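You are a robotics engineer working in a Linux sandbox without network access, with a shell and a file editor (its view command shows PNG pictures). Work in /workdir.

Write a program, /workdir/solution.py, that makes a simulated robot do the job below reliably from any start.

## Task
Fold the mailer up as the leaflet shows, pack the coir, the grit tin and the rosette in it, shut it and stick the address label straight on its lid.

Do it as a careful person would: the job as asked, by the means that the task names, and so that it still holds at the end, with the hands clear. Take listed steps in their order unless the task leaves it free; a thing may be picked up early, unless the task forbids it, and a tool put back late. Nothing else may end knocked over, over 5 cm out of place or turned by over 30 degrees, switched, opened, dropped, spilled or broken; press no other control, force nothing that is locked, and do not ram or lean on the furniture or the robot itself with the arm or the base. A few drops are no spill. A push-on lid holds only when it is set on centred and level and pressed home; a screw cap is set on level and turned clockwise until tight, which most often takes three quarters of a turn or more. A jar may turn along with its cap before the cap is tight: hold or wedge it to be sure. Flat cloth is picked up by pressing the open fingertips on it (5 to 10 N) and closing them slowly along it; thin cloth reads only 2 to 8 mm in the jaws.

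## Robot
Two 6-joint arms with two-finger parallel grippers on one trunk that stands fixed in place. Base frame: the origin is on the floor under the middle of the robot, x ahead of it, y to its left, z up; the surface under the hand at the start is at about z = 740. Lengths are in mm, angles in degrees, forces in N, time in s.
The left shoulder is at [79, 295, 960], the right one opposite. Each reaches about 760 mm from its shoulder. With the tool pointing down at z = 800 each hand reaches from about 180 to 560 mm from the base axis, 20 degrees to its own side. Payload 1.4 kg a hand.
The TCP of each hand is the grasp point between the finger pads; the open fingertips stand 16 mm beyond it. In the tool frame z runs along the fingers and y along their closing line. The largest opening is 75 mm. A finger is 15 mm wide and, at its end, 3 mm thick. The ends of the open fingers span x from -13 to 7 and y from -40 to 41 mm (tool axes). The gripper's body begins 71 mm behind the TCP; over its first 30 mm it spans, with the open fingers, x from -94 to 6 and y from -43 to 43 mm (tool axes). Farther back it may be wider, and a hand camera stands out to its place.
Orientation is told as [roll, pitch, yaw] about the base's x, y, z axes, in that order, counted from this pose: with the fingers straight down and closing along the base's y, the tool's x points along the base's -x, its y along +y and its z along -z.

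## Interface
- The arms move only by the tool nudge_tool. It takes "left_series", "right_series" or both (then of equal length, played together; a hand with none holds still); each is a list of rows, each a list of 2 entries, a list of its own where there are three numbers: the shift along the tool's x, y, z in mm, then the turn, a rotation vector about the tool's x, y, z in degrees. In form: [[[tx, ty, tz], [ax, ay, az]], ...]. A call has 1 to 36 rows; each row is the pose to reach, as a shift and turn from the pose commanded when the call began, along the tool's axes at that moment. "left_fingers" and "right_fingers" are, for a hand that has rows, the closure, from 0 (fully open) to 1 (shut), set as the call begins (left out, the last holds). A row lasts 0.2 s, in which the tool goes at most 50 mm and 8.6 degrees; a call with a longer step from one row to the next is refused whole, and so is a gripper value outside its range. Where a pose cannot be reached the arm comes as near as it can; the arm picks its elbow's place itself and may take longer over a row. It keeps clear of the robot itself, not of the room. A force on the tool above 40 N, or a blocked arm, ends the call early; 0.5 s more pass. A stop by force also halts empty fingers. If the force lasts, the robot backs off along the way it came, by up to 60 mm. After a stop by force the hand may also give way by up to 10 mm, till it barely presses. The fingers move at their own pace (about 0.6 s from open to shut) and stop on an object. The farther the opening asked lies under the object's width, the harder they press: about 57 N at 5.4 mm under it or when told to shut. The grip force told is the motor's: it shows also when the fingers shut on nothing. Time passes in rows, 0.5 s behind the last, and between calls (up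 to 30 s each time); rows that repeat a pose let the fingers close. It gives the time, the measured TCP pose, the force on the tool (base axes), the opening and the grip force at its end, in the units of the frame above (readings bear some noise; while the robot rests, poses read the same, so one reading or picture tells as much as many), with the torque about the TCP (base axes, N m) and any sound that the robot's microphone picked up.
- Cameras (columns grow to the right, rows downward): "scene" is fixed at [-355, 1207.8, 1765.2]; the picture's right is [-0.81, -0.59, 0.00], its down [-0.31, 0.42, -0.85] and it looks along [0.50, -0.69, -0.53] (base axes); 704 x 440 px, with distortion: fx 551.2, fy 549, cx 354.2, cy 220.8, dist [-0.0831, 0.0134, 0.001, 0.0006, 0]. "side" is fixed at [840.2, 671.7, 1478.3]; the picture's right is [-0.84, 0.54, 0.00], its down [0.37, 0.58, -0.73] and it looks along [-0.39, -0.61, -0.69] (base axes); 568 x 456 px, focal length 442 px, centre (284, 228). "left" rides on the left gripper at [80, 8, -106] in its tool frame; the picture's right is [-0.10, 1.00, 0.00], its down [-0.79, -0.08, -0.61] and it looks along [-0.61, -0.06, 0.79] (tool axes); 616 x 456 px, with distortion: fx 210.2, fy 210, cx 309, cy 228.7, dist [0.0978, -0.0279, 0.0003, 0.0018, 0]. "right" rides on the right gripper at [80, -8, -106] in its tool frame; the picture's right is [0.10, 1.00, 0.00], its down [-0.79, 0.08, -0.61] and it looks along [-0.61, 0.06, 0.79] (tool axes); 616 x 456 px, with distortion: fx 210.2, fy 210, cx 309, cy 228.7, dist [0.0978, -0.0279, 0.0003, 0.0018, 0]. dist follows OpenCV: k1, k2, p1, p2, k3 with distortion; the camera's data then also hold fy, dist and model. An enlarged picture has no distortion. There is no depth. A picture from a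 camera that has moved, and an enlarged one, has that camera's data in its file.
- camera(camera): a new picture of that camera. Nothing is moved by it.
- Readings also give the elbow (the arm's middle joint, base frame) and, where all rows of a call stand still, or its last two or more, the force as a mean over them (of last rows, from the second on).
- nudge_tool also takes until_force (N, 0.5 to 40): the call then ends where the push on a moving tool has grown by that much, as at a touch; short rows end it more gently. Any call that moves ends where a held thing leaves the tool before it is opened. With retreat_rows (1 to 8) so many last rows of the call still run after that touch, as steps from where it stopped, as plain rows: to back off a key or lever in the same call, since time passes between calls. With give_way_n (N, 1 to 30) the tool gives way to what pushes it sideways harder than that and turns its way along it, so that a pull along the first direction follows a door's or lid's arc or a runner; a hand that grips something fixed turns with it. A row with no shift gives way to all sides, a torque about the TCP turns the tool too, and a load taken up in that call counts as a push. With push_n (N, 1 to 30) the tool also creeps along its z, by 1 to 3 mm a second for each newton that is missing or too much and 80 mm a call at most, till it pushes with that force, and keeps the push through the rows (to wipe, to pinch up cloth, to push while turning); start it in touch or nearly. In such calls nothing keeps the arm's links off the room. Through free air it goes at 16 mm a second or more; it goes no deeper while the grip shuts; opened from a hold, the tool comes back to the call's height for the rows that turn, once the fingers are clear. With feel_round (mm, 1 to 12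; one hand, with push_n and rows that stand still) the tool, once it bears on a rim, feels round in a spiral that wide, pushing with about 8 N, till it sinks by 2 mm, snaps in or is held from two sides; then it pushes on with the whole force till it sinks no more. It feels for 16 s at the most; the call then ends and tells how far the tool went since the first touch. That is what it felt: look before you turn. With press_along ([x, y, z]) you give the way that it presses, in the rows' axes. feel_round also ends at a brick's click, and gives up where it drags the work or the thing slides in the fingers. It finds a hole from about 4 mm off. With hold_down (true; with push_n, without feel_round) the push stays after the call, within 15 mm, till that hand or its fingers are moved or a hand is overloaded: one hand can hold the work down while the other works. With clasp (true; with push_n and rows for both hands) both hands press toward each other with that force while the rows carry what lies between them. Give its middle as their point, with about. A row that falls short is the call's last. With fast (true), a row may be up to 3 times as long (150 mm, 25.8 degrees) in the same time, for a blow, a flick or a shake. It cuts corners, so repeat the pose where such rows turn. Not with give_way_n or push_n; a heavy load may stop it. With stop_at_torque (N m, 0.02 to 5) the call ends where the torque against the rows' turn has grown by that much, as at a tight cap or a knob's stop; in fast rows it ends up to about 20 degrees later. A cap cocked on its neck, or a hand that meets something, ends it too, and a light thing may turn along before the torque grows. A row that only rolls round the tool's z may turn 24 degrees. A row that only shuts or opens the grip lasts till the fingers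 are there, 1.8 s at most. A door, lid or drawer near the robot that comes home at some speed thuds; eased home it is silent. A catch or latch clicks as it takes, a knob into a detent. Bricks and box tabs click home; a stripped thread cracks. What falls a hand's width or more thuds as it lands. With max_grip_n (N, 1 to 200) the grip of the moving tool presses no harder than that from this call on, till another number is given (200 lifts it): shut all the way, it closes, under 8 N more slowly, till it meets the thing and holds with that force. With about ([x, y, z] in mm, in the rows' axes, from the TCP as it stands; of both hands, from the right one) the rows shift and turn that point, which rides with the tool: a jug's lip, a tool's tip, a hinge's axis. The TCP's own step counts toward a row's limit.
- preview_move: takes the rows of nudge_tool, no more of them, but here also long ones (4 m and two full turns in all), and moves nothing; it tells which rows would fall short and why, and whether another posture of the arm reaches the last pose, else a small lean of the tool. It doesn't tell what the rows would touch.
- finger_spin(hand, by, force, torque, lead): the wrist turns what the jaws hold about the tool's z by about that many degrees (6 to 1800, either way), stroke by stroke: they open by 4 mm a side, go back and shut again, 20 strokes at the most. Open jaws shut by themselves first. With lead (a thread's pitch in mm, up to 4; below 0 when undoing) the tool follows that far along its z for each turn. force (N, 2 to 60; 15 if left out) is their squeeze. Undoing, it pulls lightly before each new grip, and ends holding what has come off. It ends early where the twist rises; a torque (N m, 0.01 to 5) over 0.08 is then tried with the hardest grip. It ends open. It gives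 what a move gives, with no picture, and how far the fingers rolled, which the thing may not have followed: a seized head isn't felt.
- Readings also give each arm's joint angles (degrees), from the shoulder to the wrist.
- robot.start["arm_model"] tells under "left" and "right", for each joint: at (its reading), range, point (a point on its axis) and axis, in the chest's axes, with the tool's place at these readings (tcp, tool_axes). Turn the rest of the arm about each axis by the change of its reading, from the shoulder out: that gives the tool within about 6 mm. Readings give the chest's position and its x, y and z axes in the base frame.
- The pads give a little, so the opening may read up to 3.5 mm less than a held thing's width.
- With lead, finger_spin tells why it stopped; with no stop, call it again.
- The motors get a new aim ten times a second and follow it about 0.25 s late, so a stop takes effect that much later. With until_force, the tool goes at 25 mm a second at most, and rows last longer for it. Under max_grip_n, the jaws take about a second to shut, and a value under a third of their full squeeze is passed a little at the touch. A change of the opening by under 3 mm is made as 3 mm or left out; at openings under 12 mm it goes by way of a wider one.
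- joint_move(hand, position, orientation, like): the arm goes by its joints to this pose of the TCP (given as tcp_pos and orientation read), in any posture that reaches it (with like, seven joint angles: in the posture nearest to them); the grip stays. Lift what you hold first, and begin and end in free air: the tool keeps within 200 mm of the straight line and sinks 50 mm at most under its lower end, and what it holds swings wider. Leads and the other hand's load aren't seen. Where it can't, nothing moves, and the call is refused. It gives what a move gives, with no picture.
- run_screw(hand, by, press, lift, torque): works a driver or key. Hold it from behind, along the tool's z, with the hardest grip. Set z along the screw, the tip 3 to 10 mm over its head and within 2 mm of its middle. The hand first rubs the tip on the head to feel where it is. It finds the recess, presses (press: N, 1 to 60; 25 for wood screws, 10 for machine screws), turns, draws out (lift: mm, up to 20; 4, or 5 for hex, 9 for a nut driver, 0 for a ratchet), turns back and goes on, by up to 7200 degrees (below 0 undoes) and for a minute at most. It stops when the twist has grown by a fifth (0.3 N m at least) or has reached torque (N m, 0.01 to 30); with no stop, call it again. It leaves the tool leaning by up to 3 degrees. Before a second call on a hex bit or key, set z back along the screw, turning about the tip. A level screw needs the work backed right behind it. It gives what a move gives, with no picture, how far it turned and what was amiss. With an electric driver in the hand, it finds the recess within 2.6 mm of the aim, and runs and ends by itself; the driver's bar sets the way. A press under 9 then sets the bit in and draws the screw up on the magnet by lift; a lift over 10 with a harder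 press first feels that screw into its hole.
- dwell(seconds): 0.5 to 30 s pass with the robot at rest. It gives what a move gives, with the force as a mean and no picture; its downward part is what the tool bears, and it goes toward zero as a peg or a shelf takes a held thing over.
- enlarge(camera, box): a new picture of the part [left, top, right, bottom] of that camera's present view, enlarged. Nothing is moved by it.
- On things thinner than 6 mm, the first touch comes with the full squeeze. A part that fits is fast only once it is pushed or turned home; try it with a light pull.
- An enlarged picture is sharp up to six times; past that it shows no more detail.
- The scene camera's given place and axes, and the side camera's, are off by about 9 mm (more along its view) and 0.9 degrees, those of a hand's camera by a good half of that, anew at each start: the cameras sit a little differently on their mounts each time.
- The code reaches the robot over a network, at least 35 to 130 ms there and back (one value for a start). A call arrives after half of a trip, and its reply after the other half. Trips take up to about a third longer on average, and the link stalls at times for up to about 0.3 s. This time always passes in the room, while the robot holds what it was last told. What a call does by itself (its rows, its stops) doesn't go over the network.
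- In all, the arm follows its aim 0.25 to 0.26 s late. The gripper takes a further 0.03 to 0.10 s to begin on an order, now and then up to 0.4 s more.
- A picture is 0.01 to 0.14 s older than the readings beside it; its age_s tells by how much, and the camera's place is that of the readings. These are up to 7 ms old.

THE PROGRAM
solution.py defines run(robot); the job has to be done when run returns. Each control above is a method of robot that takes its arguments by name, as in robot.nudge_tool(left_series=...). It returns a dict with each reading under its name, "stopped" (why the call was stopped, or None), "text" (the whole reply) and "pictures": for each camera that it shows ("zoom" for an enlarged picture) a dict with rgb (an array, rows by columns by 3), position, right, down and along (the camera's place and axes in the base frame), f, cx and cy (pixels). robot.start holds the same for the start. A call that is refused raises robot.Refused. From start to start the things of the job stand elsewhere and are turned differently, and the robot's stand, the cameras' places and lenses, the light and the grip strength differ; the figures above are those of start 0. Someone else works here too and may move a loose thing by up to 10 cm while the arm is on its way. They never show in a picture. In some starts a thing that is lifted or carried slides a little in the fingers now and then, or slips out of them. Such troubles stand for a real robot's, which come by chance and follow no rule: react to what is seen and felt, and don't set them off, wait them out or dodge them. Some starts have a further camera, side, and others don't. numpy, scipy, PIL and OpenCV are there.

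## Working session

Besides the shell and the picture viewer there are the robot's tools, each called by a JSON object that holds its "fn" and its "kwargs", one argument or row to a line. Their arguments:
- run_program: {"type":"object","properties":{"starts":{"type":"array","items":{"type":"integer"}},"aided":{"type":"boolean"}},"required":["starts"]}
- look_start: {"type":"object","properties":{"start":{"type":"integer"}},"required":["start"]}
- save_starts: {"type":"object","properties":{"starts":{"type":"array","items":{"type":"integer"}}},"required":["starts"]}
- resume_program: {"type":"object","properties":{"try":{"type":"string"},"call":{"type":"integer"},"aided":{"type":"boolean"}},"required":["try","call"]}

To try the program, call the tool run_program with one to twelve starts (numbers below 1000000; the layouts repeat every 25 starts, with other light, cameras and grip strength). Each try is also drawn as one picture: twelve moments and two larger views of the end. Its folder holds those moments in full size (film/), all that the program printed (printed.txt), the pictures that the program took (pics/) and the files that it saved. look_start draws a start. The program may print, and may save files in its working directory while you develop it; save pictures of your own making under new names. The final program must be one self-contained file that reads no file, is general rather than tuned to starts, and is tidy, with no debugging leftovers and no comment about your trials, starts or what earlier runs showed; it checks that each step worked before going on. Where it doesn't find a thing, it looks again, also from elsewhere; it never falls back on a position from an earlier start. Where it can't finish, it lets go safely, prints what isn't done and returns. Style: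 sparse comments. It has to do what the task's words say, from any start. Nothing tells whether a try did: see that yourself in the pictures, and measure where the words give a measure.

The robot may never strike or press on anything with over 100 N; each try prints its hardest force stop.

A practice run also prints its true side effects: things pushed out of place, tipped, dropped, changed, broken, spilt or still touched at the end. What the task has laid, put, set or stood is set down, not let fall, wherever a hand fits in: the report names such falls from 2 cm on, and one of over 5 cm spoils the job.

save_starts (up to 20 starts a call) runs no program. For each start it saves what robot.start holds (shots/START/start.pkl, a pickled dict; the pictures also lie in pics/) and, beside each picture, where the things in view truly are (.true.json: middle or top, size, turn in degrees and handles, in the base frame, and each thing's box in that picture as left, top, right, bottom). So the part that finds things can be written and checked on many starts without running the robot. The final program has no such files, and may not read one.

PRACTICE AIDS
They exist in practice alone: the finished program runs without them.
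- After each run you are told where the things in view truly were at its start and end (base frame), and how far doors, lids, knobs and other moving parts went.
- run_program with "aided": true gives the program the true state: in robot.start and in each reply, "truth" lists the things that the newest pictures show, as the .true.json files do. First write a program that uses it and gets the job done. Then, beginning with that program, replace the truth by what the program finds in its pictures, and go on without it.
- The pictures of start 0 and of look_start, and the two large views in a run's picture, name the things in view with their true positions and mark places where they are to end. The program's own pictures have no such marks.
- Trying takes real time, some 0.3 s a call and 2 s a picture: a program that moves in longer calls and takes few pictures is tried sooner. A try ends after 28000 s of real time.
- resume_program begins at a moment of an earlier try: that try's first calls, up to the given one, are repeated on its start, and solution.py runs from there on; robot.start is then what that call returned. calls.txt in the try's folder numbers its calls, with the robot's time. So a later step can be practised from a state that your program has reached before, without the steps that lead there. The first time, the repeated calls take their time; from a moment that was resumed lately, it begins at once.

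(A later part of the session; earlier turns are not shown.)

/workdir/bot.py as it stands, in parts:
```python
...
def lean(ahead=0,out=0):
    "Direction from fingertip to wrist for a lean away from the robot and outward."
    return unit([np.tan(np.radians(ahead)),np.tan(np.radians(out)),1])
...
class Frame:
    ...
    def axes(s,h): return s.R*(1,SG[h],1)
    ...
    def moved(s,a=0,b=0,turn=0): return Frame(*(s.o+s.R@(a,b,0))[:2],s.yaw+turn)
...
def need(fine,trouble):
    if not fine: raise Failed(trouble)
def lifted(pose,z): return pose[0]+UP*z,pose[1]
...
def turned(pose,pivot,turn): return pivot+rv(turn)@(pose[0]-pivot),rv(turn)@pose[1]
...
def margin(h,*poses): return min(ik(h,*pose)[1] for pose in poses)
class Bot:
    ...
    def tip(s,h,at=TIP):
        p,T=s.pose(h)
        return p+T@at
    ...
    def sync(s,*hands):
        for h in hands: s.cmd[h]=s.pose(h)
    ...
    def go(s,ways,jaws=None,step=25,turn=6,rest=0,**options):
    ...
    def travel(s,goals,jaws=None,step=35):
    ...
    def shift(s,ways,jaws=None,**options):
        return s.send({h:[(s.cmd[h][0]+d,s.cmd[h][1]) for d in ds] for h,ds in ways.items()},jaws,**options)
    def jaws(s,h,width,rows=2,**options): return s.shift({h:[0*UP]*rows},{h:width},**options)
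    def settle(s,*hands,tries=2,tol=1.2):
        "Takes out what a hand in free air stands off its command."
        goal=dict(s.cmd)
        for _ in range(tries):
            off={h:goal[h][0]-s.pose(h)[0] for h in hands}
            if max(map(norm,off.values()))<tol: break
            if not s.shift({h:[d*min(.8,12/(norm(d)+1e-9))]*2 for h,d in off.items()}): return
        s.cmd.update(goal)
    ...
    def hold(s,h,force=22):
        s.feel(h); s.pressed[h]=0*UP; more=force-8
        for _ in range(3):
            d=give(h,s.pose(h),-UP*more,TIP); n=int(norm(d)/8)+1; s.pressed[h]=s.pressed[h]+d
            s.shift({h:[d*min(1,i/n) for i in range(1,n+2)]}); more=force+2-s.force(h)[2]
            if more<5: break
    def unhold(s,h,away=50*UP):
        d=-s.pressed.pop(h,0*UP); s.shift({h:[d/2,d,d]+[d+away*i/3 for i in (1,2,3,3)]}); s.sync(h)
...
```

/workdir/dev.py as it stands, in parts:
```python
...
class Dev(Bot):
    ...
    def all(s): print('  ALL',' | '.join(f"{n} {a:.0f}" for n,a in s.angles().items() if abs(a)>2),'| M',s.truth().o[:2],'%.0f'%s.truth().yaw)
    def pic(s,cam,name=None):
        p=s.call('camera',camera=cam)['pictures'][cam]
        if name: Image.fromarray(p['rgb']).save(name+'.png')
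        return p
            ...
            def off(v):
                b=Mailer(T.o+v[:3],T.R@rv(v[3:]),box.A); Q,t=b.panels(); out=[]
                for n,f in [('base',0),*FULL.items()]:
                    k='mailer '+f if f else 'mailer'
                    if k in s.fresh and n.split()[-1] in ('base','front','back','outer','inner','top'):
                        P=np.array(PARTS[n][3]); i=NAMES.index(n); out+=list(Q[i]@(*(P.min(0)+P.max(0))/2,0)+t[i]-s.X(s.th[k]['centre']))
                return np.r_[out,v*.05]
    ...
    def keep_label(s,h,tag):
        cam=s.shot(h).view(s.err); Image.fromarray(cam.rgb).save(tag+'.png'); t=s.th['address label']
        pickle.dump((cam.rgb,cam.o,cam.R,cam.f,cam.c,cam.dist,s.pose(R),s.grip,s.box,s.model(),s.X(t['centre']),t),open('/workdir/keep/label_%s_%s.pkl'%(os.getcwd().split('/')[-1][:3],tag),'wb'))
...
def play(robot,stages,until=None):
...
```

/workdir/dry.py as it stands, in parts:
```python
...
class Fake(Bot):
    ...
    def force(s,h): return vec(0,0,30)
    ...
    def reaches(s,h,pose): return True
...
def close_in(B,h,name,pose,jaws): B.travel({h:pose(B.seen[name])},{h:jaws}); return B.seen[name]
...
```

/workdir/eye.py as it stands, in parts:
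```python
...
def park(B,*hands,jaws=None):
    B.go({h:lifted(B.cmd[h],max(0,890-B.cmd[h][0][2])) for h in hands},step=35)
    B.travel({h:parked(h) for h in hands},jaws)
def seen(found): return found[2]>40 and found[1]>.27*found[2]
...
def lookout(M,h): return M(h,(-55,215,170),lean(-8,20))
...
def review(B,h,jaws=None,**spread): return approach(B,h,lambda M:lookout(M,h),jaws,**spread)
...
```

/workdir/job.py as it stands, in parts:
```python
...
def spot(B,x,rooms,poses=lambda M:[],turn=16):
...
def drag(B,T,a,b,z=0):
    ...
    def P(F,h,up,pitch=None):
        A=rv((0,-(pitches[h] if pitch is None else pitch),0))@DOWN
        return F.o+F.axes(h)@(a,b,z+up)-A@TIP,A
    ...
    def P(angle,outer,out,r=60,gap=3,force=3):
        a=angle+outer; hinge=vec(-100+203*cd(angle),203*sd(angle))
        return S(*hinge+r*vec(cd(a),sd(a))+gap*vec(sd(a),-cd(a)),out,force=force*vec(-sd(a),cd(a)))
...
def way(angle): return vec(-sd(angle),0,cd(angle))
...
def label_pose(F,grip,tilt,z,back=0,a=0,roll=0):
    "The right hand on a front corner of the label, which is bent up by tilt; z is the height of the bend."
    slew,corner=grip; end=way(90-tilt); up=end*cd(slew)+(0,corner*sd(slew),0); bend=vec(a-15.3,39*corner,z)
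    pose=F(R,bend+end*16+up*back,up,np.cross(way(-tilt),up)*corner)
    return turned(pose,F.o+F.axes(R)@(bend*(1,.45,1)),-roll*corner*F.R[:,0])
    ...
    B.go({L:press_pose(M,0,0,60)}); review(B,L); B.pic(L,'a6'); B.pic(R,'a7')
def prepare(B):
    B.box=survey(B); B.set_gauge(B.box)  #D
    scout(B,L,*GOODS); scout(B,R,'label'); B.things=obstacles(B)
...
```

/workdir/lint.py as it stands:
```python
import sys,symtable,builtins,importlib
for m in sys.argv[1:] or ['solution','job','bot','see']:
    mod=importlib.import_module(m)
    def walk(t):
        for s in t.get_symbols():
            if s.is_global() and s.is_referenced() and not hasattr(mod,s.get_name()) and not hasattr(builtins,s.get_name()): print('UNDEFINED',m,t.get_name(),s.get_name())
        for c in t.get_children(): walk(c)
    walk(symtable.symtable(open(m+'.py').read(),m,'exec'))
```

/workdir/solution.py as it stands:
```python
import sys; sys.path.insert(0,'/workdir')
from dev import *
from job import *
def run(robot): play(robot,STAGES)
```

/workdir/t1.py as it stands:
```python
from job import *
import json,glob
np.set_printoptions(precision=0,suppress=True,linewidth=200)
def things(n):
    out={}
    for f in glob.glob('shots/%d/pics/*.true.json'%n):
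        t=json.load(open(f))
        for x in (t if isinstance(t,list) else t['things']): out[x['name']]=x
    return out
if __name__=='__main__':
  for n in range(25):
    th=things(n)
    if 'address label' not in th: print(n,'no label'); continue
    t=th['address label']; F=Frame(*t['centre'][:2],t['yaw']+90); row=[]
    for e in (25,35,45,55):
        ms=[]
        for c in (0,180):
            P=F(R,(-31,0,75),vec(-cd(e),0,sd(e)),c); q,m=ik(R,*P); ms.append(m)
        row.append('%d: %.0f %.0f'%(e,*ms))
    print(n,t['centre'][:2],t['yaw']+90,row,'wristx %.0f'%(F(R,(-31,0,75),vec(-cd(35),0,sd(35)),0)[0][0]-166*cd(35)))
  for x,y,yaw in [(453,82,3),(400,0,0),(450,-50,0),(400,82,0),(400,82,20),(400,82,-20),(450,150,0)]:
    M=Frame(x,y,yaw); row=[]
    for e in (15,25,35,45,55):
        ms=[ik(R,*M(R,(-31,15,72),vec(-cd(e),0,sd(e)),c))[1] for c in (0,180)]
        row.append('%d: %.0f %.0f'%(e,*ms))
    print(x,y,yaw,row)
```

```bash
cd /workdir && cat dev.py lg cat.py t15.py t14.py
```

```text
import sys, pickle, glob, os, traceback
from bot import *
from PIL import Image
np.set_printoptions(precision=1,suppress=True,linewidth=200)
FULL={'front':'front wall','back':'back wall','lid':'lid','tuck':'tuck flap'}
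for k in SG: FULL.update({k+' '+a:k+' '+b for a,b in [('front ear',)*2,('back ear',)*2,('wing','lid wing'),('outer','outer wall'),('top','wall top'),('inner','inner wall')]})
def extra(r): return [l for l in r['text'].split('\n') if l and not l.startswith(('left_','right_','chest','time_s','left joints','right joints'))]
def short(n): return n if ' ' not in n else n[0].upper()+(''.join(w[0] for w in n.split()[1:]) if 'ear' in n else n.split()[1][:3])
def true_things(th,X=lambda p:p):
    def rim(c,yaw,a,b,z): return [X(vec(*c[:2],0)+rv(UP*yaw)@(u*a/2,v*b/2,740+z)) for u in np.linspace(-1,1,9) for v in np.linspace(-1,1,9) if max(abs(u),abs(v))==1]
    t=th['address label']; P=rim(t['centre']+rv(UP*(t['yaw']+90))[:,0]*37.7,t['yaw'],120,118,77)
    t=th['grit tin']; P+=rim(t['centre'],t['yaw'],100,260,9)+rim(t['centre'],t['yaw'],60,215,42)
    return np.array(P)
class Dev(Bot):
    n=0; gauge=None; seen={}; done='second_side'
    def __init__(s,robot):
        s.th={}; s.note(robot.start); super().__init__(robot)
    def note(s,r):
        for t in r.get('truth',[]): s.th[t['name']]=t
        if r.get('truth'):
            s.fresh={t['name'] for t in r['truth']}
            if 'mailer' not in s.fresh and 'mailer' in s.th:
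                Q,t=Mailer((0,0,0),np.eye(3),s.angles()).panels(); A,Bq=[],[]
                for n in ('front','back','left outer','right outer','lid'):
                    if 'mailer '+FULL[n] in s.fresh:
                        P=np.array(PARTS[n][3]); i=NAMES.index(n); A.append(complex(*(Q[i]@(*(P.min(0)+P.max(0))/2,0)+t[i])[:2])); Bq.append(complex(*s.th['mailer '+FULL[n]]['centre'][:2]))
                if len(A)>1 and np.std(A)>25:
                    A,Bq=np.array(A),np.array(Bq); k=((Bq-Bq.mean())*np.conj(A-A.mean())).sum(); k/=abs(k); c=Bq.mean()-k*A.mean()
                    s.th['mailer']=dict(s.th['mailer'],centre=[c.real,c.imag,741],yaw=np.degrees(np.angle(k))-90,tilt=0)
    def call(s,name,**kw):
        s.n+=1; r=super().call(name,**kw); s.note(r)
        if name=='preview_move': return r
        f=sys._getframe(1)
        while f.f_back and f.f_code.co_filename.endswith(('bot.py','dev.py')): via=f.f_code.co_name; f=f.f_back
        notes=[e[:6]+'..'+e[e.find('(row'):][:90] if 'out of reach' in e else e[:110] for e in extra(r) if 'stops so far' not in e and (name not in ('camera','enlarge') or 'heard' in e)]
        hands=[h for h in SG if h+'_series' in kw]
        if hands or notes:
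            T=s.truth() if s.gauge else Frame(380,0,0); out='%d %s:%d %s'%(s.n,f.f_code.co_name,f.f_lineno,via[:4])
            for h in hands: out+=' %s %d %d %d F %d %d %d w%.3g'%(h[0].upper(),*T.local(h,s.tip(h)).round(),*(T.axes(h).T@s.force(h)).round(),round(s.width(h),1))
            if s.gauge:
                if not hasattr(s,'told'): s.told={}
                now=s.angles()|{'x':T.o[0],'y':T.o[1],'yaw':T.yaw,'tilt':s.th['mailer']['tilt']}
                for n,a in now.items():
                    if abs(a-s.told.get(n,0))>=2: s.told[n]=a; out+=' %s=%.0f'%(short(n),a)
            t=s.th.get('address label')
            if t and 'address label' in s.fresh and s.gauge and f.f_code.co_name in ('peel','stick','press','dab'):
                F=s.seen['label'] if f.f_code.co_name=='peel' else T; now='lab %d %d %d r%.0f t%.0f %s'%(*F.local(L,s.X(t['centre'])),t['yaw']+90-F.yaw,t['tilt'],t.get('foot_top_z',''))
                if now!=getattr(s,'lab',''): s.lab=now; out+=' '+now
            print(out,*['!! '+e for e in notes])
        return r
    def judge(s,h,cam,shift,tilt,loose,box,share):
        true=s.model() if s.gauge else box; f=sys._getframe(2)
        while f.f_code.co_filename.endswith('eye.py'): f=f.f_back
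        os.makedirs('looks',exist_ok=True); pickle.dump((h,cam.rgb,cam.o,cam.R,cam.f,cam.c,cam.dist,s.box,shift,tilt,loose,true,[n for n,f in FULL.items() if 'mailer '+f in s.fresh]),open('looks/%03d.pkl'%s.n,'wb'))
        print('%d %s:%d LOOK %s q%.2f err %d %d r%.1f t%.0f'%(s.n,f.f_code.co_name,f.f_lineno,h[0].upper(),share,*(true.R.T@(box.o-true.o))[:2].round(),logR(true.R.T@box.R)[2],norm(logR(true.R.T@box.R)[:2])),' '.join('%s=%.0f/%.0f%s'%(short(n),box.A[n],true.A[n],'' if 'mailer '+FULL[n] in s.fresh else '?') for n in NAMES[1:] if loose.get(n.replace(' ','_'),0)>3 or abs(box.A[n]-true.A[n])>6 and 'mailer '+FULL[n] in s.fresh))
    def judge_thing(s,name,place,cam):
        t=s.th.get('address label' if name=='label' else name); os.makedirs('looks',exist_ok=True); pickle.dump((name,cam.rgb,cam.o,cam.R,cam.f,cam.c,cam.dist,t and s.X(t['centre'])),open('looks/%03d%s.pkl'%(s.n,name[0]),'wb'))
        if place is None or t is None: return print(s.n,'SPY',name,place and place.o[:2])
        print(s.n,'SPY',name,'err',(place.o-s.X(t['centre']))[:2].round(1),'r%.1f'%((place.yaw-t['yaw']-90*(name=='label')-logR(s.gauge[0])[2]+90)%180-90) if name in ('coir','label') else '',t['centre'],t['tilt'])
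    def true_things(s):
        import t1
        here=os.getcwd(); os.chdir('/workdir'); th=t1.things(int(here.split('start')[-1])%25); os.chdir(here)
        return true_things(th,s.X)
    def set_gauge(s,box):
        if 'mailer' not in s.th: return
        m=s.th['mailer']; Q=box.R@rv((0,0,-m['yaw']-90)); s.gauge=Q,box.o-Q@(*m['centre'][:2],740); print('gauge',box.o[:2]-m['centre'][:2],logR(Q)[2].round(1))
    def X(s,p): return s.gauge[0]@p+s.gauge[1] if s.gauge else vec(*p)
    def truth(s):
        m=s.th['mailer']; return Frame(*s.X(m['centre'])[:2],m['yaw']+90+logR(s.gauge[0])[2])
    def angles(s): return {n:s.th['mailer '+f]['now'] for n,f in FULL.items() if 'mailer '+f in s.th}
    def st(s,M,tag,h,*names,at=TIP,side=None):
        if 'mailer' not in s.th: return print(tag,h[0],M.local(h,s.tip(h,at)).round(),'F',s.force(h).round(),'w%.0f'%s.width(h))
        T=s.truth(); d=M.R.T@(T.o-M.o); full=lambda n:'mailer '+FULL.get(n,FULL.get((side or h)+' '+n))
        A=' '.join('%s=%s'%(''.join(w[0] for w in n.split()) if ' ' in n else n[:3],'%.0f'%s.th[full(n)]['now'] if full(n) in s.fresh else '?') for n in names)
        print(tag,h[0],M.local(h,s.tip(h,at)).round().astype(int),'F',(M.axes(h).T@s.force(h)).round().astype(int),'w%.0f'%s.width(h),A,'M %.0f %.0f r%.0f t%.0f'%(*d[:2],T.yaw-M.yaw,s.th['mailer']['tilt']))
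    def all(s): print('  ALL',' | '.join(f"{n} {a:.0f}" for n,a in s.angles().items() if abs(a)>2),'| M',s.truth().o[:2],'%.0f'%s.truth().yaw)
    def pic(s,cam,name=None):
        p=s.call('camera',camera=cam)['pictures'][cam]
        if name: Image.fromarray(p['rgb']).save(name+'.png')
        return p
    def zoom(s,cam,X,w,name):
        if not hasattr(s,'cams'): s.cams={}
        if cam not in s.cams: s.cams[cam]=Cam(s.pic(cam))
        c=s.cams[cam].px(X); H,W=s.cams[cam].rgb.shape[:2]; h=w*H/W; x=np.clip(c[0],w,W-w); y=np.clip(c[1],h,H-h)
        Image.fromarray(s.call('enlarge',camera=cam,box=[int(x-w),int(y-h),int(x+w),int(y+h)])['pictures']['zoom']['rgb']).save(name+'.png')
    def model(s):
        T=s.truth(); m=s.th['mailer']; box=Mailer(T.o,T.R,s.angles())
        if m['tilt'] or any(s.th.get(k,{'centre':[0,0,0]})['centre'][2]>746 for k in ('mailer','mailer front wall') if k in s.fresh and s.th[k].get('now',0)<3):
            def off(v):
                b=Mailer(T.o+v[:3],T.R@rv(v[3:]),box.A); Q,t=b.panels(); out=[]
                for n,f in [('base',0),*FULL.items()]:
                    k='mailer '+f if f else 'mailer'
                    if k in s.fresh and n.split()[-1] in ('base','front','back','outer','inner','top'):
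                        P=np.array(PARTS[n][3]); i=NAMES.index(n); out+=list(Q[i]@(*(P.min(0)+P.max(0))/2,0)+t[i]-s.X(s.th[k]['centre']))
                return np.r_[out,v*.05]
            v=least_squares(off,np.zeros(6)).x; box=Mailer(T.o+v[:3],T.R@rv(v[3:]),box.A)
        return box
    def keep(s,h,tag):
        shot=s.shot(h); pickle.dump((shot.h,shot.cam.rgb,*shot.place(s.err[h]),s.model(),[n for n,f in FULL.items() if 'mailer '+f in s.fresh]),open('/workdir/keep/%s_%s.pkl'%(os.getcwd().split('/')[-1][:3]+'%d'%s.last['time_s'],tag),'wb'))
    def keep_label(s,h,tag):
        cam=s.shot(h).view(s.err); Image.fromarray(cam.rgb).save(tag+'.png'); t=s.th['address label']
        pickle.dump((cam.rgb,cam.o,cam.R,cam.f,cam.c,cam.dist,s.pose(R),s.grip,s.box,s.model(),s.X(t['centre']),t),open('/workdir/keep/label_%s_%s.pkl'%(os.getcwd().split('/')[-1][:3],tag),'wb'))
    def __getstate__(s): return {k:v for k,v in s.__dict__.items() if k!='robot'}
def key(r): return '/workdir/ck/%.1f_%.1f_%.1f.pkl'%(r['time_s'],*r['left_tcp_pos'][:2])
def mark(B,stage):
    B.stage=stage; os.makedirs('/workdir/ck',exist_ok=True); pickle.dump(B,open(key(B.last),'wb')); print('== %s /%d t=%.0f'%(stage,B.n,B.last['time_s']))
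def begin(robot):
    sys.stdout=open('log.txt','w',buffering=1)
    if robot.start['time_s']==0: B=Dev(robot); B.stage=None; return B
    now=vec(robot.start['time_s'],*robot.start['left_tcp_pos'][:2]); far=lambda f: round(norm((vec(*map(float,f.split('/')[-1][:-4].split('_')))-now)*(.5,1,1)),2)
    fs=[f for f in glob.glob('/workdir/ck/*.pkl') if far(f)<3]
    if not fs:
        f=max([f for f in glob.glob('/workdir/ck/*.pkl') if float(f.split('/')[-1].split('_')[0])<now[0]],key=os.path.getmtime); print('older',f)
        B=pickle.load(open(f,'rb')); B.robot=robot; B.last=robot.start; B.note(robot.start); B.sync(L,R); return B
    B=pickle.load(open(min(fs,key=far),'rb')); B.robot=robot; return B
def play(robot,stages,until=None):
    B=begin(robot); stages=[(f.__name__,f) for f in stages]; names=[n for n,f in stages]
    if 'label' not in B.seen and B.stage and B.gauge: t=B.th['address label']; B.seen['label']=Frame(*B.X(t['centre'])[:2],t['yaw']+90)
    B.stage={'fold_wings':'fold_flaps'}.get(B.stage,B.stage)
    if B.stage=='end': B.stage=B.done and names[names.index(B.done)+1]
    for n,f in stages[names.index(B.stage) if B.stage else 0:]:
        mark(B,n)
        if n==until: return
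        try: f(B); B.done=n
        except Failed as e: print('FAILED',e); B.all(); B.pic(L,'zL'); B.pic(R,'zR'); return
    mark(B,'end')
#!/bin/bash
d=$(ls -d /workdir/runs/* | tail -1); [ -n "$1" ] && d=$(ls -d /workdir/runs/$1_*)
cat $d/log.txt | cut -c1-260; grep -A12 Traceback $d/printed.txt | tail -8; tail -1 $d/calls.txt
import sys,glob
from PIL import Image
d=sorted(glob.glob('/workdir/runs/*'))[-1] if not sys.argv[1].isdigit() else glob.glob('/workdir/runs/%s_*'%sys.argv[1])[0]
names=[a for a in sys.argv[1:] if not a.isdigit()]
fs=[f for n in names for f in sorted(glob.glob(d+'/'+n+'.png'))]
ims=[Image.open(f) for f in fs]; n=len(ims); c=1 if n==1 else 2 if n<=4 else 3 if n<=9 else 4
w=min(704,1600//c); h=int(w*max(i.size[1]/i.size[0] for i in ims))
W=Image.new('RGB',(w*c,h*((n+c-1)//c)))
for j,i in enumerate(ims): W.paste(i.resize((w,int(w*i.size[1]/i.size[0])),Image.LANCZOS),((j%c)*w,(j//c)*h))
W.save('/workdir/v/a.png'); print(d,[f.split('/')[-1] for f in fs])
from dry import *
import t1,dev
for n in (map(int,sys.argv[1:]) if sys.argv[1:] else range(25)):
    th=t1.things(n)
    B=Fake(Mailer((387,10,740),np.eye(3),dict(front=90,back=90,lid=90,tuck=90,**{h+' '+k:90 for h in SG for k in ('front ear','back ear','outer','top','inner','wing')})),L,th); B.things=dev.true_things(th)
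    for f in STAGES[STAGES.index(turn_box):]: f(B)
    print('  ',n,worst(B,3),'|',arms(B,20),'|',hands(B,15),'|',room_gaps(B,th,8))
from job import *
import t1,model
def label_pose(F,grip,tilt,z,back=0,a=0,roll=0):
    slew,side,corner=grip; end=way(90-tilt); up=end*cd(slew)+(0,sd(slew),0); bend=vec(a-15.3,39*corner,z)
    pose=F(R,bend+end*16+up*back,up,np.cross(way(-tilt),up)*side)
    return turned(pose,F.o+F.axes(R)@(bend*(1,.45,1)),-roll*corner*F.R[:,0])
for name,G in (('+1 +1',[(u,1,1) for u in range(-30,46,5)]),('-1 +1',[(u,-1,1) for u in range(0,46,5)]),('+1 -1',[(-u,1,-1) for u in range(0,46,5)]),('-1 -1',[(-u,-1,-1) for u in range(-30,46,5)])):
  out=[]
  for n in range(25):
    t=t1.things(n)['address label']; F=Frame(*t['centre'][:2],t['yaw']+90); tilt=24
    m=lambda g: margin(R,*[label_pose(F,g,*v) for v in [(tilt+4,72,26),(tilt,75),(tilt,90,0,0,6),(tilt,135,0)]])
    g=max(G,key=lambda g:min(6,m(g))-abs(g[0])/12); out.append('%d:%d/%.0f'%(n,g[0],m(g)))
  print(name,*out)
for g in [(0,1,1),(20,1,1),(35,1,1),(-20,1,1),(0,-1,1),(20,-1,1),(0,-1,-1),(-15,-1,-1)]:
    out=[]
    for x,y in ((410,0),(410,-50),(440,-50)):
        best=[]
        for yaw in range(-48,49,4):
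            M=Frame(x,y,yaw); P=[label_pose(M,g,24,70+z,back,0,roll) for z,back,roll in ((60,0,-8),(30,0,-8),(2,0,0),(2,40,0))]; m=margin(R,*P)
            a=min(model.arms(pl,P[2]) for pl in (press_pose(M,30,-33*g[2],3),press_pose(M,8,-33*g[2],3),watch_pose(M)))
            if m>4: best.append((yaw,round(m),round(a)))
        out.append(best[:1]+best[-1:])
    print(g,*out)
```

```bash
cd /workdir && cp job.py job_bak.py && python3 - <<'E'
s=open('job.py').read()
i=s.index('def label_pose'); j=s.index('def prepare')
new='''def label_pose(F,slew,tilt,z,back=0,a=0,roll=0):
    "The right hand on the outer front corner of the label, which is bent up by tilt; z is the height of the bend."
    end=way(90-tilt); up=end*cd(slew)+(0,sd(slew),0); bend=vec(a-15.3,39,z)
    pose=F(R,bend+end*16+up*back,up,np.cross(way(-tilt),up))
    return turned(pose,F.o+F.axes(R)@(bend*(1,.45,1)),-roll*F.R[:,0])
PEEL=[(26,71,28),(22,71),(22,90,0,0,8),(24,150)]
def slews(F):
    "The angles by which the hand may slew outward at the feeder, the best first."
    return sorted(range(-30,46,5),key=lambda slew:abs(slew)/8-min(10,margin(R,*[label_pose(F,slew,*v) for v in PEEL])))
def stick_pose(M,slew,z,back=0):
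    return label_pose(M,slew,24,70+z,back,61.3-np.sqrt(61.3**2-min(z,30)**2),-8*min(1,z/30))
def press_pose(M,a,b,z): return M(L,(a,b,70+z),lean(5,20),0)
def watch_pose(M): return M(L,(50,105,175),lean(0,15))
def turn_box(B):
    "Turns the shut box so that the hand with the label can reach its lid."
    slew=slews(B.seen['label'])[0]
    poses=lambda M:[(R,stick_pose(M.moved(turn=turn),slew,*v)) for v in ((70,),(2,),(2,40)) for turn in (-8,0)]+[(L,press_pose(M,32,-33,10)),(L,watch_pose(M))]
    T=spot(B,410,[(-80,80,-120,120,0)],poses,52)
    print(slew,T.o,T.yaw,T.cost)  #D
    for _ in range(3):
        if off(B.place,T)>20: drag(B,T,0,75,70)
def peel(B):
    "Pinches a corner of the label that stands over the feeder, and peels it up from there."
    park(B,L,R); F=close_in(B,R,'label',lambda F:F(R,(-45,0,165),lean(-10,0)),36); ranked=slews(F)
    slew=next((v for v in ranked if all(B.reaches(R,label_pose(F,v,*pose)) for pose in PEEL)),ranked[0]); P=lambda *v,**k: label_pose(F,slew,*v,**k); B.grip=slew
    print(slew)  #D
    B.travel({R:P(35,110,30)},{R:36}); B.travel({R:P(*PEEL[0])}); B.settle(R); B.go({R:P(22,71)},step=10,rest=1); B.settle(R)
    B.go({R:P(22,75)},{R:14},rest=2); B.jaws(R,0,4); pinched=B.tip(R)[2]
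    for z,roll in ((79,2),(83,4),(86,6),(88,8),(90,10),(92,12)):
        B.go({R:P(22,z,roll=roll)},step=10,rest=2)
        if B.tip(R)[2]>pinched+7: break
    for z in (96,104): B.go({R:P(22,z)},step=10,rest=2); need(B.force(R)[2]>-14,'the label does not come off')
    B.go({R:P(*PEEL[3])},step=12,turn=2)
def stick(B):
    "Lays the label's far end on the lid, pins it and draws the fingers off the near end."
    slew=B.grip; b=-33; M=review(B,L,0)
    B.travel({R:stick_pose(M,slew,80)},step=20); B.go({R:stick_pose(M,slew,55)},rest=1); B.settle(R)
    B.travel({L:watch_pose(M)}); B.keep_label(L,'a2'); B.pic(R,'a3')
    for z in (44,36,28,20,11,2): B.go({R:stick_pose(M,slew,z)},step=4,rest=2)
    B.keep_label(L,'a4')
    B.travel({L:press_pose(M,32,0,50)}); dab(B,M,32,0); dab(B,M,32,b); B.go({L:[press_pose(M,20,b,12),press_pose(M,8,b,8)]},rest=1); B.hold(L,15)
    B.jaws(R,12); B.go({R:stick_pose(M,slew,2,40)},step=5,rest=1); B.unhold(L,25*UP); B.go({R:stick_pose(M,slew,65,50)}); B.travel({R:lookout(M,R)})
    B.pic(R,'a5')
def dab(B,M,a,b):
    B.go({L:[lifted(B.cmd[L],max(0,TABLE+85-B.tip(L)[2])),press_pose(M,a,b,15),press_pose(M,a,b,3)]},step=15); B.shift({L:[0*UP]*5},push_n=12,along=-UP); B.sync(L)
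def press(B):
    M=B.place
    for a,b in [(0,0),(-30,0),(-30,33),(0,33),(30,33),(30,0),(30,-33),(0,-33),(-30,-33)]: dab(B,M,a,b)
    B.go({L:press_pose(M,0,0,60)}); review(B,L); B.pic(L,'a6'); B.pic(R,'a7')
'''
open('job.py','w').write(s[:i]+new+s[j:])
s=open('dev.py').read()
s=s.replace("def play(robot,stages,until=None):","def play(robot,stages,until=None,first=None):").replace("    for n,f in stages[names.index(B.stage)","    if first: B.stage=first\n    for n,f in stages[names.index(B.stage)")
open('dev.py','w').write(s)
E
python3 lint.py job eye; sed -i "s/play(robot,STAGES)/play(robot,STAGES,first='turn_box')/" solution.py; cat solution.py; cat dry.py; time python3 t15.py 13 2 17 7
```

```text
import sys; sys.path.insert(0,'/workdir')
from dev import *
from job import *
def run(robot): play(robot,STAGES,first='turn_box')
"dry run of stages: IK margins by line for given places"
import sys, job, eye, bot, dev, t1, collections, model
from job import *
class Fake(Bot):
    def __init__(s,box,first,th=None):
        s.err={h:np.zeros(18) for h in SG}; s.cmd={h:parked(h) for h in SG}; s.pressed={}; s.stop=None; s.box=box; s.first=first; s.rows=[]; s.both=[]; s.w={L:0,R:0}
        s.last={L+'_moment':[-9,0,0],R+'_moment':[9,0,0]}; th=th or t1.things(13)
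        s.seen={k:Frame(*th[n]['centre'][:2],th[n]['yaw']+90*(k=='label')) for k,n in zip(FOOT,('coir','grit tin','rosette','address label'))}
    def pose(s,h): return s.cmd[h]
    def force(s,h): return vec(0,0,30)
    def width(s,h): return 70 if sys._getframe(1).f_code.co_name=='pry' else 50
    def feel(s,h,force=8): s.cmd[h]=lifted(s.cmd[h],-8)
    def reaches(s,h,pose): return True
    def judge_thing(s,*a): pass
    def pic(s,*a): pass
    keep_label=pic
    def send(s,rows,jaws=None,**k):
        f=sys._getframe(1)
        while not f.f_code.co_filename.endswith('job.py'): f=f.f_back
        s.w.update(jaws or {})
        for i in range(len(next(iter(rows.values())))): s.both.append(('%s:%d'%(f.f_code.co_name,f.f_lineno),*[rows[h][i] if h in rows else s.cmd[h] for h in SG],dict(s.w)))
        for h,w in rows.items(): s.cmd[h]=w[-1]; s.rows+=[('%s:%d%s'%(f.f_code.co_name,f.f_lineno,h[0].upper()),h,p,s.w[h],s.box.copy()) for p in w]
        return True
def nolook(B,h,*a,**k):
    if B.box.A['back']>95 and B.box.A['front']>80: B.box.A['back']=90
    return B.place
job.look=eye.look=nolook
job.need=lambda *a:None
job.scout=lambda *a:None
def close_in(B,h,name,pose,jaws): B.travel({h:pose(B.seen[name])},{h:jaws}); return B.seen[name]
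job.close_in=close_in
def unpacked(B,real=job.unpacked):
    B.shot=lambda h:type('S',(),{'view':lambda s,e:None})(); job.spy=lambda *a,**k:B.place; return real(B)
job.unpacked=unpacked
def costed(M): M.cost=0; return M
def dry(first,place,stages=None,things=None):
    if things is None: job.spot=lambda B,x,*a,**k:costed(Frame(x,*place))
    B=Fake(Mailer((380,place[0],740),rv(UP*place[1])),first); B.things=things
    for f in stages or STAGES[1:]: f(B)
    return B
def worst(B,lim=4):
    W={}
    for tag,h,p,w,box in B.rows:
        q,m=ik(h,*p); j=np.minimum(q-LIMITS[:,0],LIMITS[:,1]-q)
        if m<W.get(tag,(lim,))[0]: W[tag]=m,'J%d'%(j.argmin()+1) if j.min()<=m+1e-6 else 'far'
    return ' '.join('%s %.0f%s'%(t,*v) for t,v in W.items())
def arms(B,lim=25):
    W={}
    for tag,pl,pr,w in B.both[::2]: W[tag]=min(W.get(tag,999),model.arms(pl,pr))
    return ' '.join('%s[%d]'%kv for kv in W.items() if kv[1]<lim)
def hands(B,lim=25):
    W={}
    for tag,pl,pr,w in B.both[::2]:
        if norm(pl[0]-pr[0])<330: W[tag]=min(W.get(tag,(999,)),model.hands(pl,w[L],pr,w[R]))
    return ' '.join('%s[%d %s]'%(k,*v) for k,v in W.items() if v[0]<lim)
def room_gaps(B,th,lim=12):
    "the hands' gaps to the feeder, the goods and the table"
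    t=th['address label']; F=Frame(*t['centre'][:2],t['yaw']+90).moved(37.7); t=th['grit tin']; G=Frame(*t['centre'][:2],t['yaw']); W={}; packed=False
    for tag,h,p,w,box in B.rows[::2]:
        P,names=model.skin(10*round(w/10)); X=P@p[1].T+p[0]; f=tag.split(':')[0]; packed|=f=='put'
        for k,M,size in (('feeder',F,(60,59,77)),('board',G,(50,130,9)),('goods',G,(30,112,42))):
            if k!='feeder' and f=='fetch' or k=='goods' and packed: continue
            d=abs((X-M.o)@M.R)-size; d=norm(np.maximum(d,0),1)+np.minimum(d.max(1),0); i=d.argmin()
            if k=='feeder' and f=='peel' and names[i][:3] in ('tip','fin'): continue
            W[tag]=min(W.get(tag,(999,)),(round(d[i]),k+'/'+names[i]))
        far=np.array([n[:3] not in ('tip','fin') for n in names]); W[tag]=min(W[tag] if tag in W else (999,),(round(X[far,2].min()-740),'table'))
    return ' '.join('%s[%d %s]'%(k,*v) for k,v in W.items() if v[0]<lim)
if __name__=='__main__':
    B=dry(L,(40,0)); print(worst(B)); print(arms(B,40)); print(hands(B,35))
0 [410. -10. 740.] 16 -7.633659210491828
0
   13  | drag:31[12] drag:33[12] drag:39[12] drag:41[18] |  | 
20 [410.  40. 740.] 8 -10.171737456042308
20
   2  | drag:31[18] drag:33[18] drag:39[14] drag:41[14] |  | 
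45 [410.   0. 740.] 20 -5.0
45
   17  | drag:31[12] drag:33[12] drag:39[11] drag:41[19] |  | 
45 [410.   0. 740.] 20 -5.0
45
   7  | drag:31[12] drag:33[12] drag:39[11] drag:41[19] |  | 
real	0m21.119s
user	0m20.438s
sys	0m0.759s
```

{"fn": "resume_program", "kwargs": {
  "try": "165_start13",
  "call": 447,
  "aided": true
}}

```text
start 13: the program ran to its end; ended at 931 s after 103 calls; force stops 0; side effects: none; picture: runs/166_start13/film.png
truly, at the start (base frame, mm): mailer middle [409.0, 68.0, 741.0], turned -92.0 degrees; coir middle [368.0, 440.0, 760.0], turned 103.0 degrees; mailer inside top [413.0, 68.0, 743.0], turned -92.0 degrees; grit tin middle [451.0, 459.0, 760.0], turned 103.0 degrees; rosette middle [533.0, 477.0, 766.0], turned 103.0 degrees; address label middle [503.0, -289.0, 815.0], turned -79.0 degrees; label feeder middle [539.0, -282.0, 777.0], turned -79.0 degrees; mailer right inner wall middle [403.0, -145.0, 741.0], turned to 0.0 degrees (shut 90.0, open 0.0); goods board middle [451.0, 459.0, 744.0], turned 103.0 degrees; mailer right wall top middle [404.0, -107.0, 741.0], turned to 0.0 degrees (shut 90.0, open 0.0); mailer right front ear middle [308.0, -58.0, 741.0], turned to -0.0 degrees (shut 90.0, open 0.0); mailer right outer wall middle [405.0, -70.0, 741.0], turned to 0.0 degrees (shut 90.0, open 0.0); mailer right back ear middle [502.0, -63.0, 741.0], turned to 0.0 degrees (shut 90.0, open 0.0); mailer left inner wall middle [415.0, 281.0, 741.0], turned to 0.0 degrees (shut 90.0, open 0.0)
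truly, at the end (base frame, mm): address label middle [376.0, -17.0, 810.0], turned -83.0 degrees; mailer left wall top middle [366.0, 82.0, 811.0], turned to 82.7 degrees (shut 90.0, open 0.0); mailer right wall top middle [389.0, -117.0, 811.0], turned to 86.0 degrees (shut 90.0, open 0.0); mailer left outer wall middle [366.0, 85.0, 776.0], turned to 89.6 degrees (shut 90.0, open 0.0); mailer left lid wing middle [367.0, 74.0, 782.0], turned to 89.2 degrees (shut 90.0, open 0.0); mailer left inner wall middle [366.0, 78.0, 777.0], turned to 96.7 degrees (shut 90.0, open 0.0); mailer right outer wall middle [389.0, -121.0, 776.0], turned to 89.6 degrees (shut 90.0, open 0.0); mailer right lid wing middle [389.0, -109.0, 782.0], turned to 89.2 degrees (shut 90.0, open 0.0); mailer right inner wall middle [389.0, -113.0, 777.0], turned to 93.3 degrees (shut 90.0, open 0.0); label feeder middle [539.0, -282.0, 777.0], turned -79.0 degrees; mailer lid middle [378.0, -18.0, 808.0], turned to 90.9 degrees (shut 90.0, open 0.0); mailer front wall middle [313.0, -25.0, 776.0], turned to 89.3 degrees (shut 90.0, open 0.0); mailer tuck flap middle [317.0, -25.0, 775.0], turned to 89.6 degrees (shut 90.0, open 0.0); mailer back wall middle [440.0, -10.0, 776.0], turned to 91.1 degrees (shut 90.0, open 0.0); goods board middle [451.0, 459.0, 744.0], turned 103.0 degrees
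truly, parts that move: mailer right inner wall turns from 90 (shut) to 0 (open) degrees: 0 at the start, 0 to 93.3 on the way, 93.3 at the end; mailer right wall top turns from 90 (shut) to 0 (open) degrees: 0 at the start, 0 to 86.3 on the way, 86 at the end; mailer right front ear turns from 90 (shut) to 0 (open) degrees: -0 at the start, -0 to 89.6 on the way, 89.6 at the end; mailer right outer wall turns from 90 (shut) to 0 (open) degrees: 0 at the start, 0 to 89.6 on the way, 89.6 at the end; mailer right back ear turns from 90 (shut) to 0 (open) degrees: 0 at the start, 0 to 0 on the way, 0 at the end; mailer left inner wall turns from 90 (shut) to 0 (open) degrees: 0 at the start, 0 to 96.7 on the way, 96.7 at the end; mailer left wall top turns from 90 (shut) to 0 (open) degrees: 82.7 at the start, 82.7 to 82.7 on the way, 82.7 at the end; mailer left outer wall turns from 90 (shut) to 0 (open) degrees: 89.6 at the start, 89.6 to 89.6 on the way, 89.6 at the end
```

```bash
cd /workdir && ./lg | grep -v "sett\|approach" | cut -c1-170; python3 cat.py 'a?'
```

```text
== turn_box /447 t=788
0 [410. -10. 740.] 16 -7.633659210491828
448 drag:31 trav L -1 72 161 F -8 5 -2 w0 R -1 72 163 F -8 6 -3 w0
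449 drag:31 LOOK L q0.48 err 1 2 r-0.4 t0 Ltop=91/83 Linn=88/97
450 drag:33 go L -3 73 88 F 0 1 2 w0 R -2 74 90 F 0 0 2 w0
451 drag:34 feel L -2 73 88 F 1 0 2 w0 !! left h..(row 1: the arm would meet the robot's body; short by 0.0 mm and 0.0 degrees)
452 drag:34 feel R -3 75 72 F 0 1 2 w0
453 drag:34 feel R -3 75 69 F 2 -1 9 w0
454 drag:39 shif L -15 65 74 F -6 6 1 w0 R 0 76 70 F -9 0 7 w0 x=411 y=-3 yaw=9
455 drag:39 shif L -18 68 71 F 0 2 4 w0 R 1 77 70 F -10 -1 7 w0 x=413 y=-5
456 drag:41 shif L -15 64 134 F 2 -1 -3 w0 R 10 80 127 F 1 -2 -3 w0 lid=78 tuck=99
457 drag:42 trav L -86 204 166 F 4 -3 2 w0 R -38 225 163 F 8 1 1 w0
458 drag:42 trav L -83 204 169 F 0 -2 -4 w0 R -33 224 168 F -2 0 -2 w0
459 drag:42 LOOK L q0.48 err 0 1 r-0.3 t0 lid=87/78 tuck=89/99 Ltop=91/83 Linn=88/97
460 drag:31 trav L 2 75 160 F -7 7 -2 w0 R 1 71 161 F -9 4 -2 w0
461 drag:31 LOOK L q0.45 err 2 -2 r-0.6 t0 lid=88/78 tuck=90/99 Ltop=91/83 Linn=88/97
462 drag:33 go L 2 76 87 F 0 0 3 w0 R 0 76 86 F -2 1 4 w0
463 drag:34 feel L 2 75 76 F -2 1 4 w0 lid=87 tuck=92
464 drag:34 feel L 2 76 71 F -2 0 5 w0 lid=91 tuck=90
465 drag:34 feel L 2 76 70 F 2 -2 10 w0
466 drag:34 feel R 1 76 71 F 0 0 3 w0
467 drag:34 feel R 1 76 70 F 1 -1 9 w0
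468 drag:39 shif L -3 73 71 F 8 -3 10 w0 R 1 76 70 F -9 2 7 w0
469 drag:39 shif L -4 73 71 F 10 -1 8 w0 R 1 76 70 F -8 1 8 w0
470 drag:39 shif L -6 73 71 F 9 -3 8 w0 R 1 76 70 F -9 0 9 w0 x=409 y=-8 yaw=13
471 drag:41 shif L -17 75 135 F 1 -2 -2 w0 R 17 74 131 F 2 0 -2 w0
472 drag:42 trav L -64 213 167 F 4 -3 0 w0 R -40 223 163 F 5 1 0 w0
473 drag:42 trav L -63 211 168 F 1 1 -4 w0 R -43 220 168 F 7 2 0 w0
474 drag:42 LOOK L q0.50 err -1 -1 r-0.6 t0 Ltop=90/83 Linn=88/97
== peel /474 t=824
475 park:5 go L -65 210 169 F 1 0 -3 w0 R -42 220 169 F 3 1 -2 w0
476 park:6 trav L -39 320 175 F -2 1 0 w0 R -172 254 174 F 6 1 2 w0
477 close_in:88 trav R -20 286 167 F -7 -1 -2 w35.9
478 SPY label err [-2.7 -1.2] r0.2 [503.0, -289.0, 815.0] 0
0
483 peel:358 trav R -31 326 135 F 0 1 3 w35.9 lab 2 0 75 r-1 t0 [814.0, 816.0]
484 peel:358 trav R -32 326 89 F 1 1 5 w35.9
487 peel:358 go R -8 328 77 F -1 0 5 w35.9
490 peel:359 go R -5 327 79 F 1 2 -5 w14 lab 2 0 76 r-1 t0 [814.0, 818.0]
491 peel:359 jaws R -4 328 81 F 1 1 -1 w0 lab 2 0 81 r-1 t0 [814.0, 827.0]
492 peel:361 go R -5 329 82 F 3 1 -1 w0 lab 2 0 82 r-1 t1 [814.0, 829.0]
493 peel:361 go R -4 327 89 F 2 2 -6 w0 lab 2 0 85 r-1 t11 [814.0, 835.0]
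494 peel:363 go R -4 330 101 F 0 -1 -5 w0 lab 2 0 91 r-0 t18 [815.0, 847.0]
495 peel:363 go R -3 330 110 F 1 -1 -5 w0 lab 1 -1 96 r1 t25 [815.0, 856.0]
496 peel:364 go R -1 329 161 F -1 0 -5 w0 lab -1 -2 141 r4 t37 [849.0, 913.0]
== stick /496 t=850
498 stick:367 LOOK L q0.51 err 0 1 r-0.3 t0 Ltop=90/83 Linn=88/97
499 stick:368 trav R -23 38 147 F -2 2 4 w0 lab -1 3 132 r5 t38 [841.0, 903.0]
500 stick:368 go R -21 39 123 F 0 0 4 w0 lab 0 2 108 r5 t38 [818.0, 878.0]
503 stick:369 trav L 53 103 179 F -7 5 -3 w0
506 stick:370 go R -24 39 115 F -1 1 4 w0 lab -1 2 100 r5 t37 [811.0, 870.0]
507 stick:370 go R -23 40 108 F -1 0 4 w0 lab 1 1 95 r4 t30 [811.0, 859.0]
508 stick:370 go R -24 39 99 F -2 1 5 w0 lab 2 1 90 r2 t22 [811.0, 849.0]
509 stick:370 go R -28 38 93 F 1 0 4 w0 lab 0 0 87 r1 t16 [812.0, 842.0]
510 stick:370 go R -31 38 85 F -1 1 5 w0 lab 0 1 82 r-1 t9 [812.0, 833.0]
511 stick:370 go R -31 39 77 F -2 1 6 w0 lab -1 1 77 r-1 t1 [810.0, 824.0]
513 stick:372 trav L 34 3 123 F -1 0 2 w0 lab -1 1 77 r-1 t1 [811.0, 824.0]
514 dab:376 go L 33 4 77 F -1 1 2 w0
515 dab:376 shif L 33 3 74 F -1 2 13 w0 lab -1 1 77 r-1 t1 [810.0, 823.0]
516 dab:376 go L 36 -36 75 F 4 -2 15 w0
517 dab:376 shif L 36 -36 75 F 4 -1 15 w0 lab -1 0 76 r-1 t1 [810.0, 823.0]
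518 stick:372 go L 23 -38 75 F 8 -4 9 w0 lab -1 0 75 r-1 t2 [808.0, 822.0]
519 stick:372 hold L 23 -38 75 F 8 -3 10 w0
520 stick:372 hold L 23 -36 73 F 5 -2 16 w0
521 stick:373 jaws R -30 39 78 F -1 0 2 w12.1 lab -1 0 73 r-1 t2 [808.0, 819.0]
522 stick:373 go R -66 35 95 F 1 1 -7 w12.1 lab 0 0 70 r-1 t2 [808.0, 812.0]
523 stick:373 unho L 9 -31 90 F -1 3 -4 w0 lab -1 1 70 r-1 t2 [809.0, 812.0]
524 stick:373 go R -66 40 162 F 0 -1 -4 w12.1
525 stick:373 trav R -55 215 171 F -7 -3 -2 w12.1
== press /526 t=896
527 dab:376 go L -5 7 75 F 4 -6 4 w0 lab -1 1 70 r-1 t2 [808.0, 812.0]
528 dab:376 shif L -7 6 72 F 1 0 12 w0
529 dab:376 go L -21 2 72 F 4 1 14 w0 x=406 y=-10 lab 0 0 70 r-1 t2 [808.0, 812.0]
530 dab:376 shif L -21 2 72 F 3 1 15 w0
531 dab:376 go L -28 32 72 F 2 -2 13 w0
532 dab:376 shif L -29 32 72 F 2 -1 14 w0
533 dab:376 go L 7 32 73 F 1 -1 12 w0
534 dab:376 shif L 7 32 72 F -2 2 13 w0
535 dab:376 go L 36 32 74 F 2 -2 16 w0
536 dab:376 shif L 36 32 74 F -1 1 13 w0
537 dab:376 go L 36 2 74 F 5 0 16 w0
538 dab:376 shif L 36 2 74 F 1 1 14 w0
539 dab:376 go L 35 -29 74 F 3 -1 14 w0
540 dab:376 shif L 35 -29 74 F 3 -1 15 w0
541 dab:376 go L 27 -30 74 F 4 0 16 w0 x=387 y=-14 yaw=10 lab -1 0 70 r-1 t2 [808.0, 812.0]
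542 dab:376 shif L 27 -30 74 F 4 -1 15 w0
543 dab:376 go L 11 -30 74 F 4 0 13 w0 x=369 yaw=8
544 dab:376 shif L 11 -30 74 F 2 1 13 w0
545 press:380 go L 40 -2 118 F 0 -1 -3 w0
548 press:380 LOOK L q0.27 err 44 2 r0.2 t0 Ltop=90/83 Linn=88/97
== end /550 t=930
550 930.5 s camera
/workdir/runs/166_start13 ['a2.png', 'a3.png', 'a4.png', 'a5.png', 'a6.png', 'a7.png']
```

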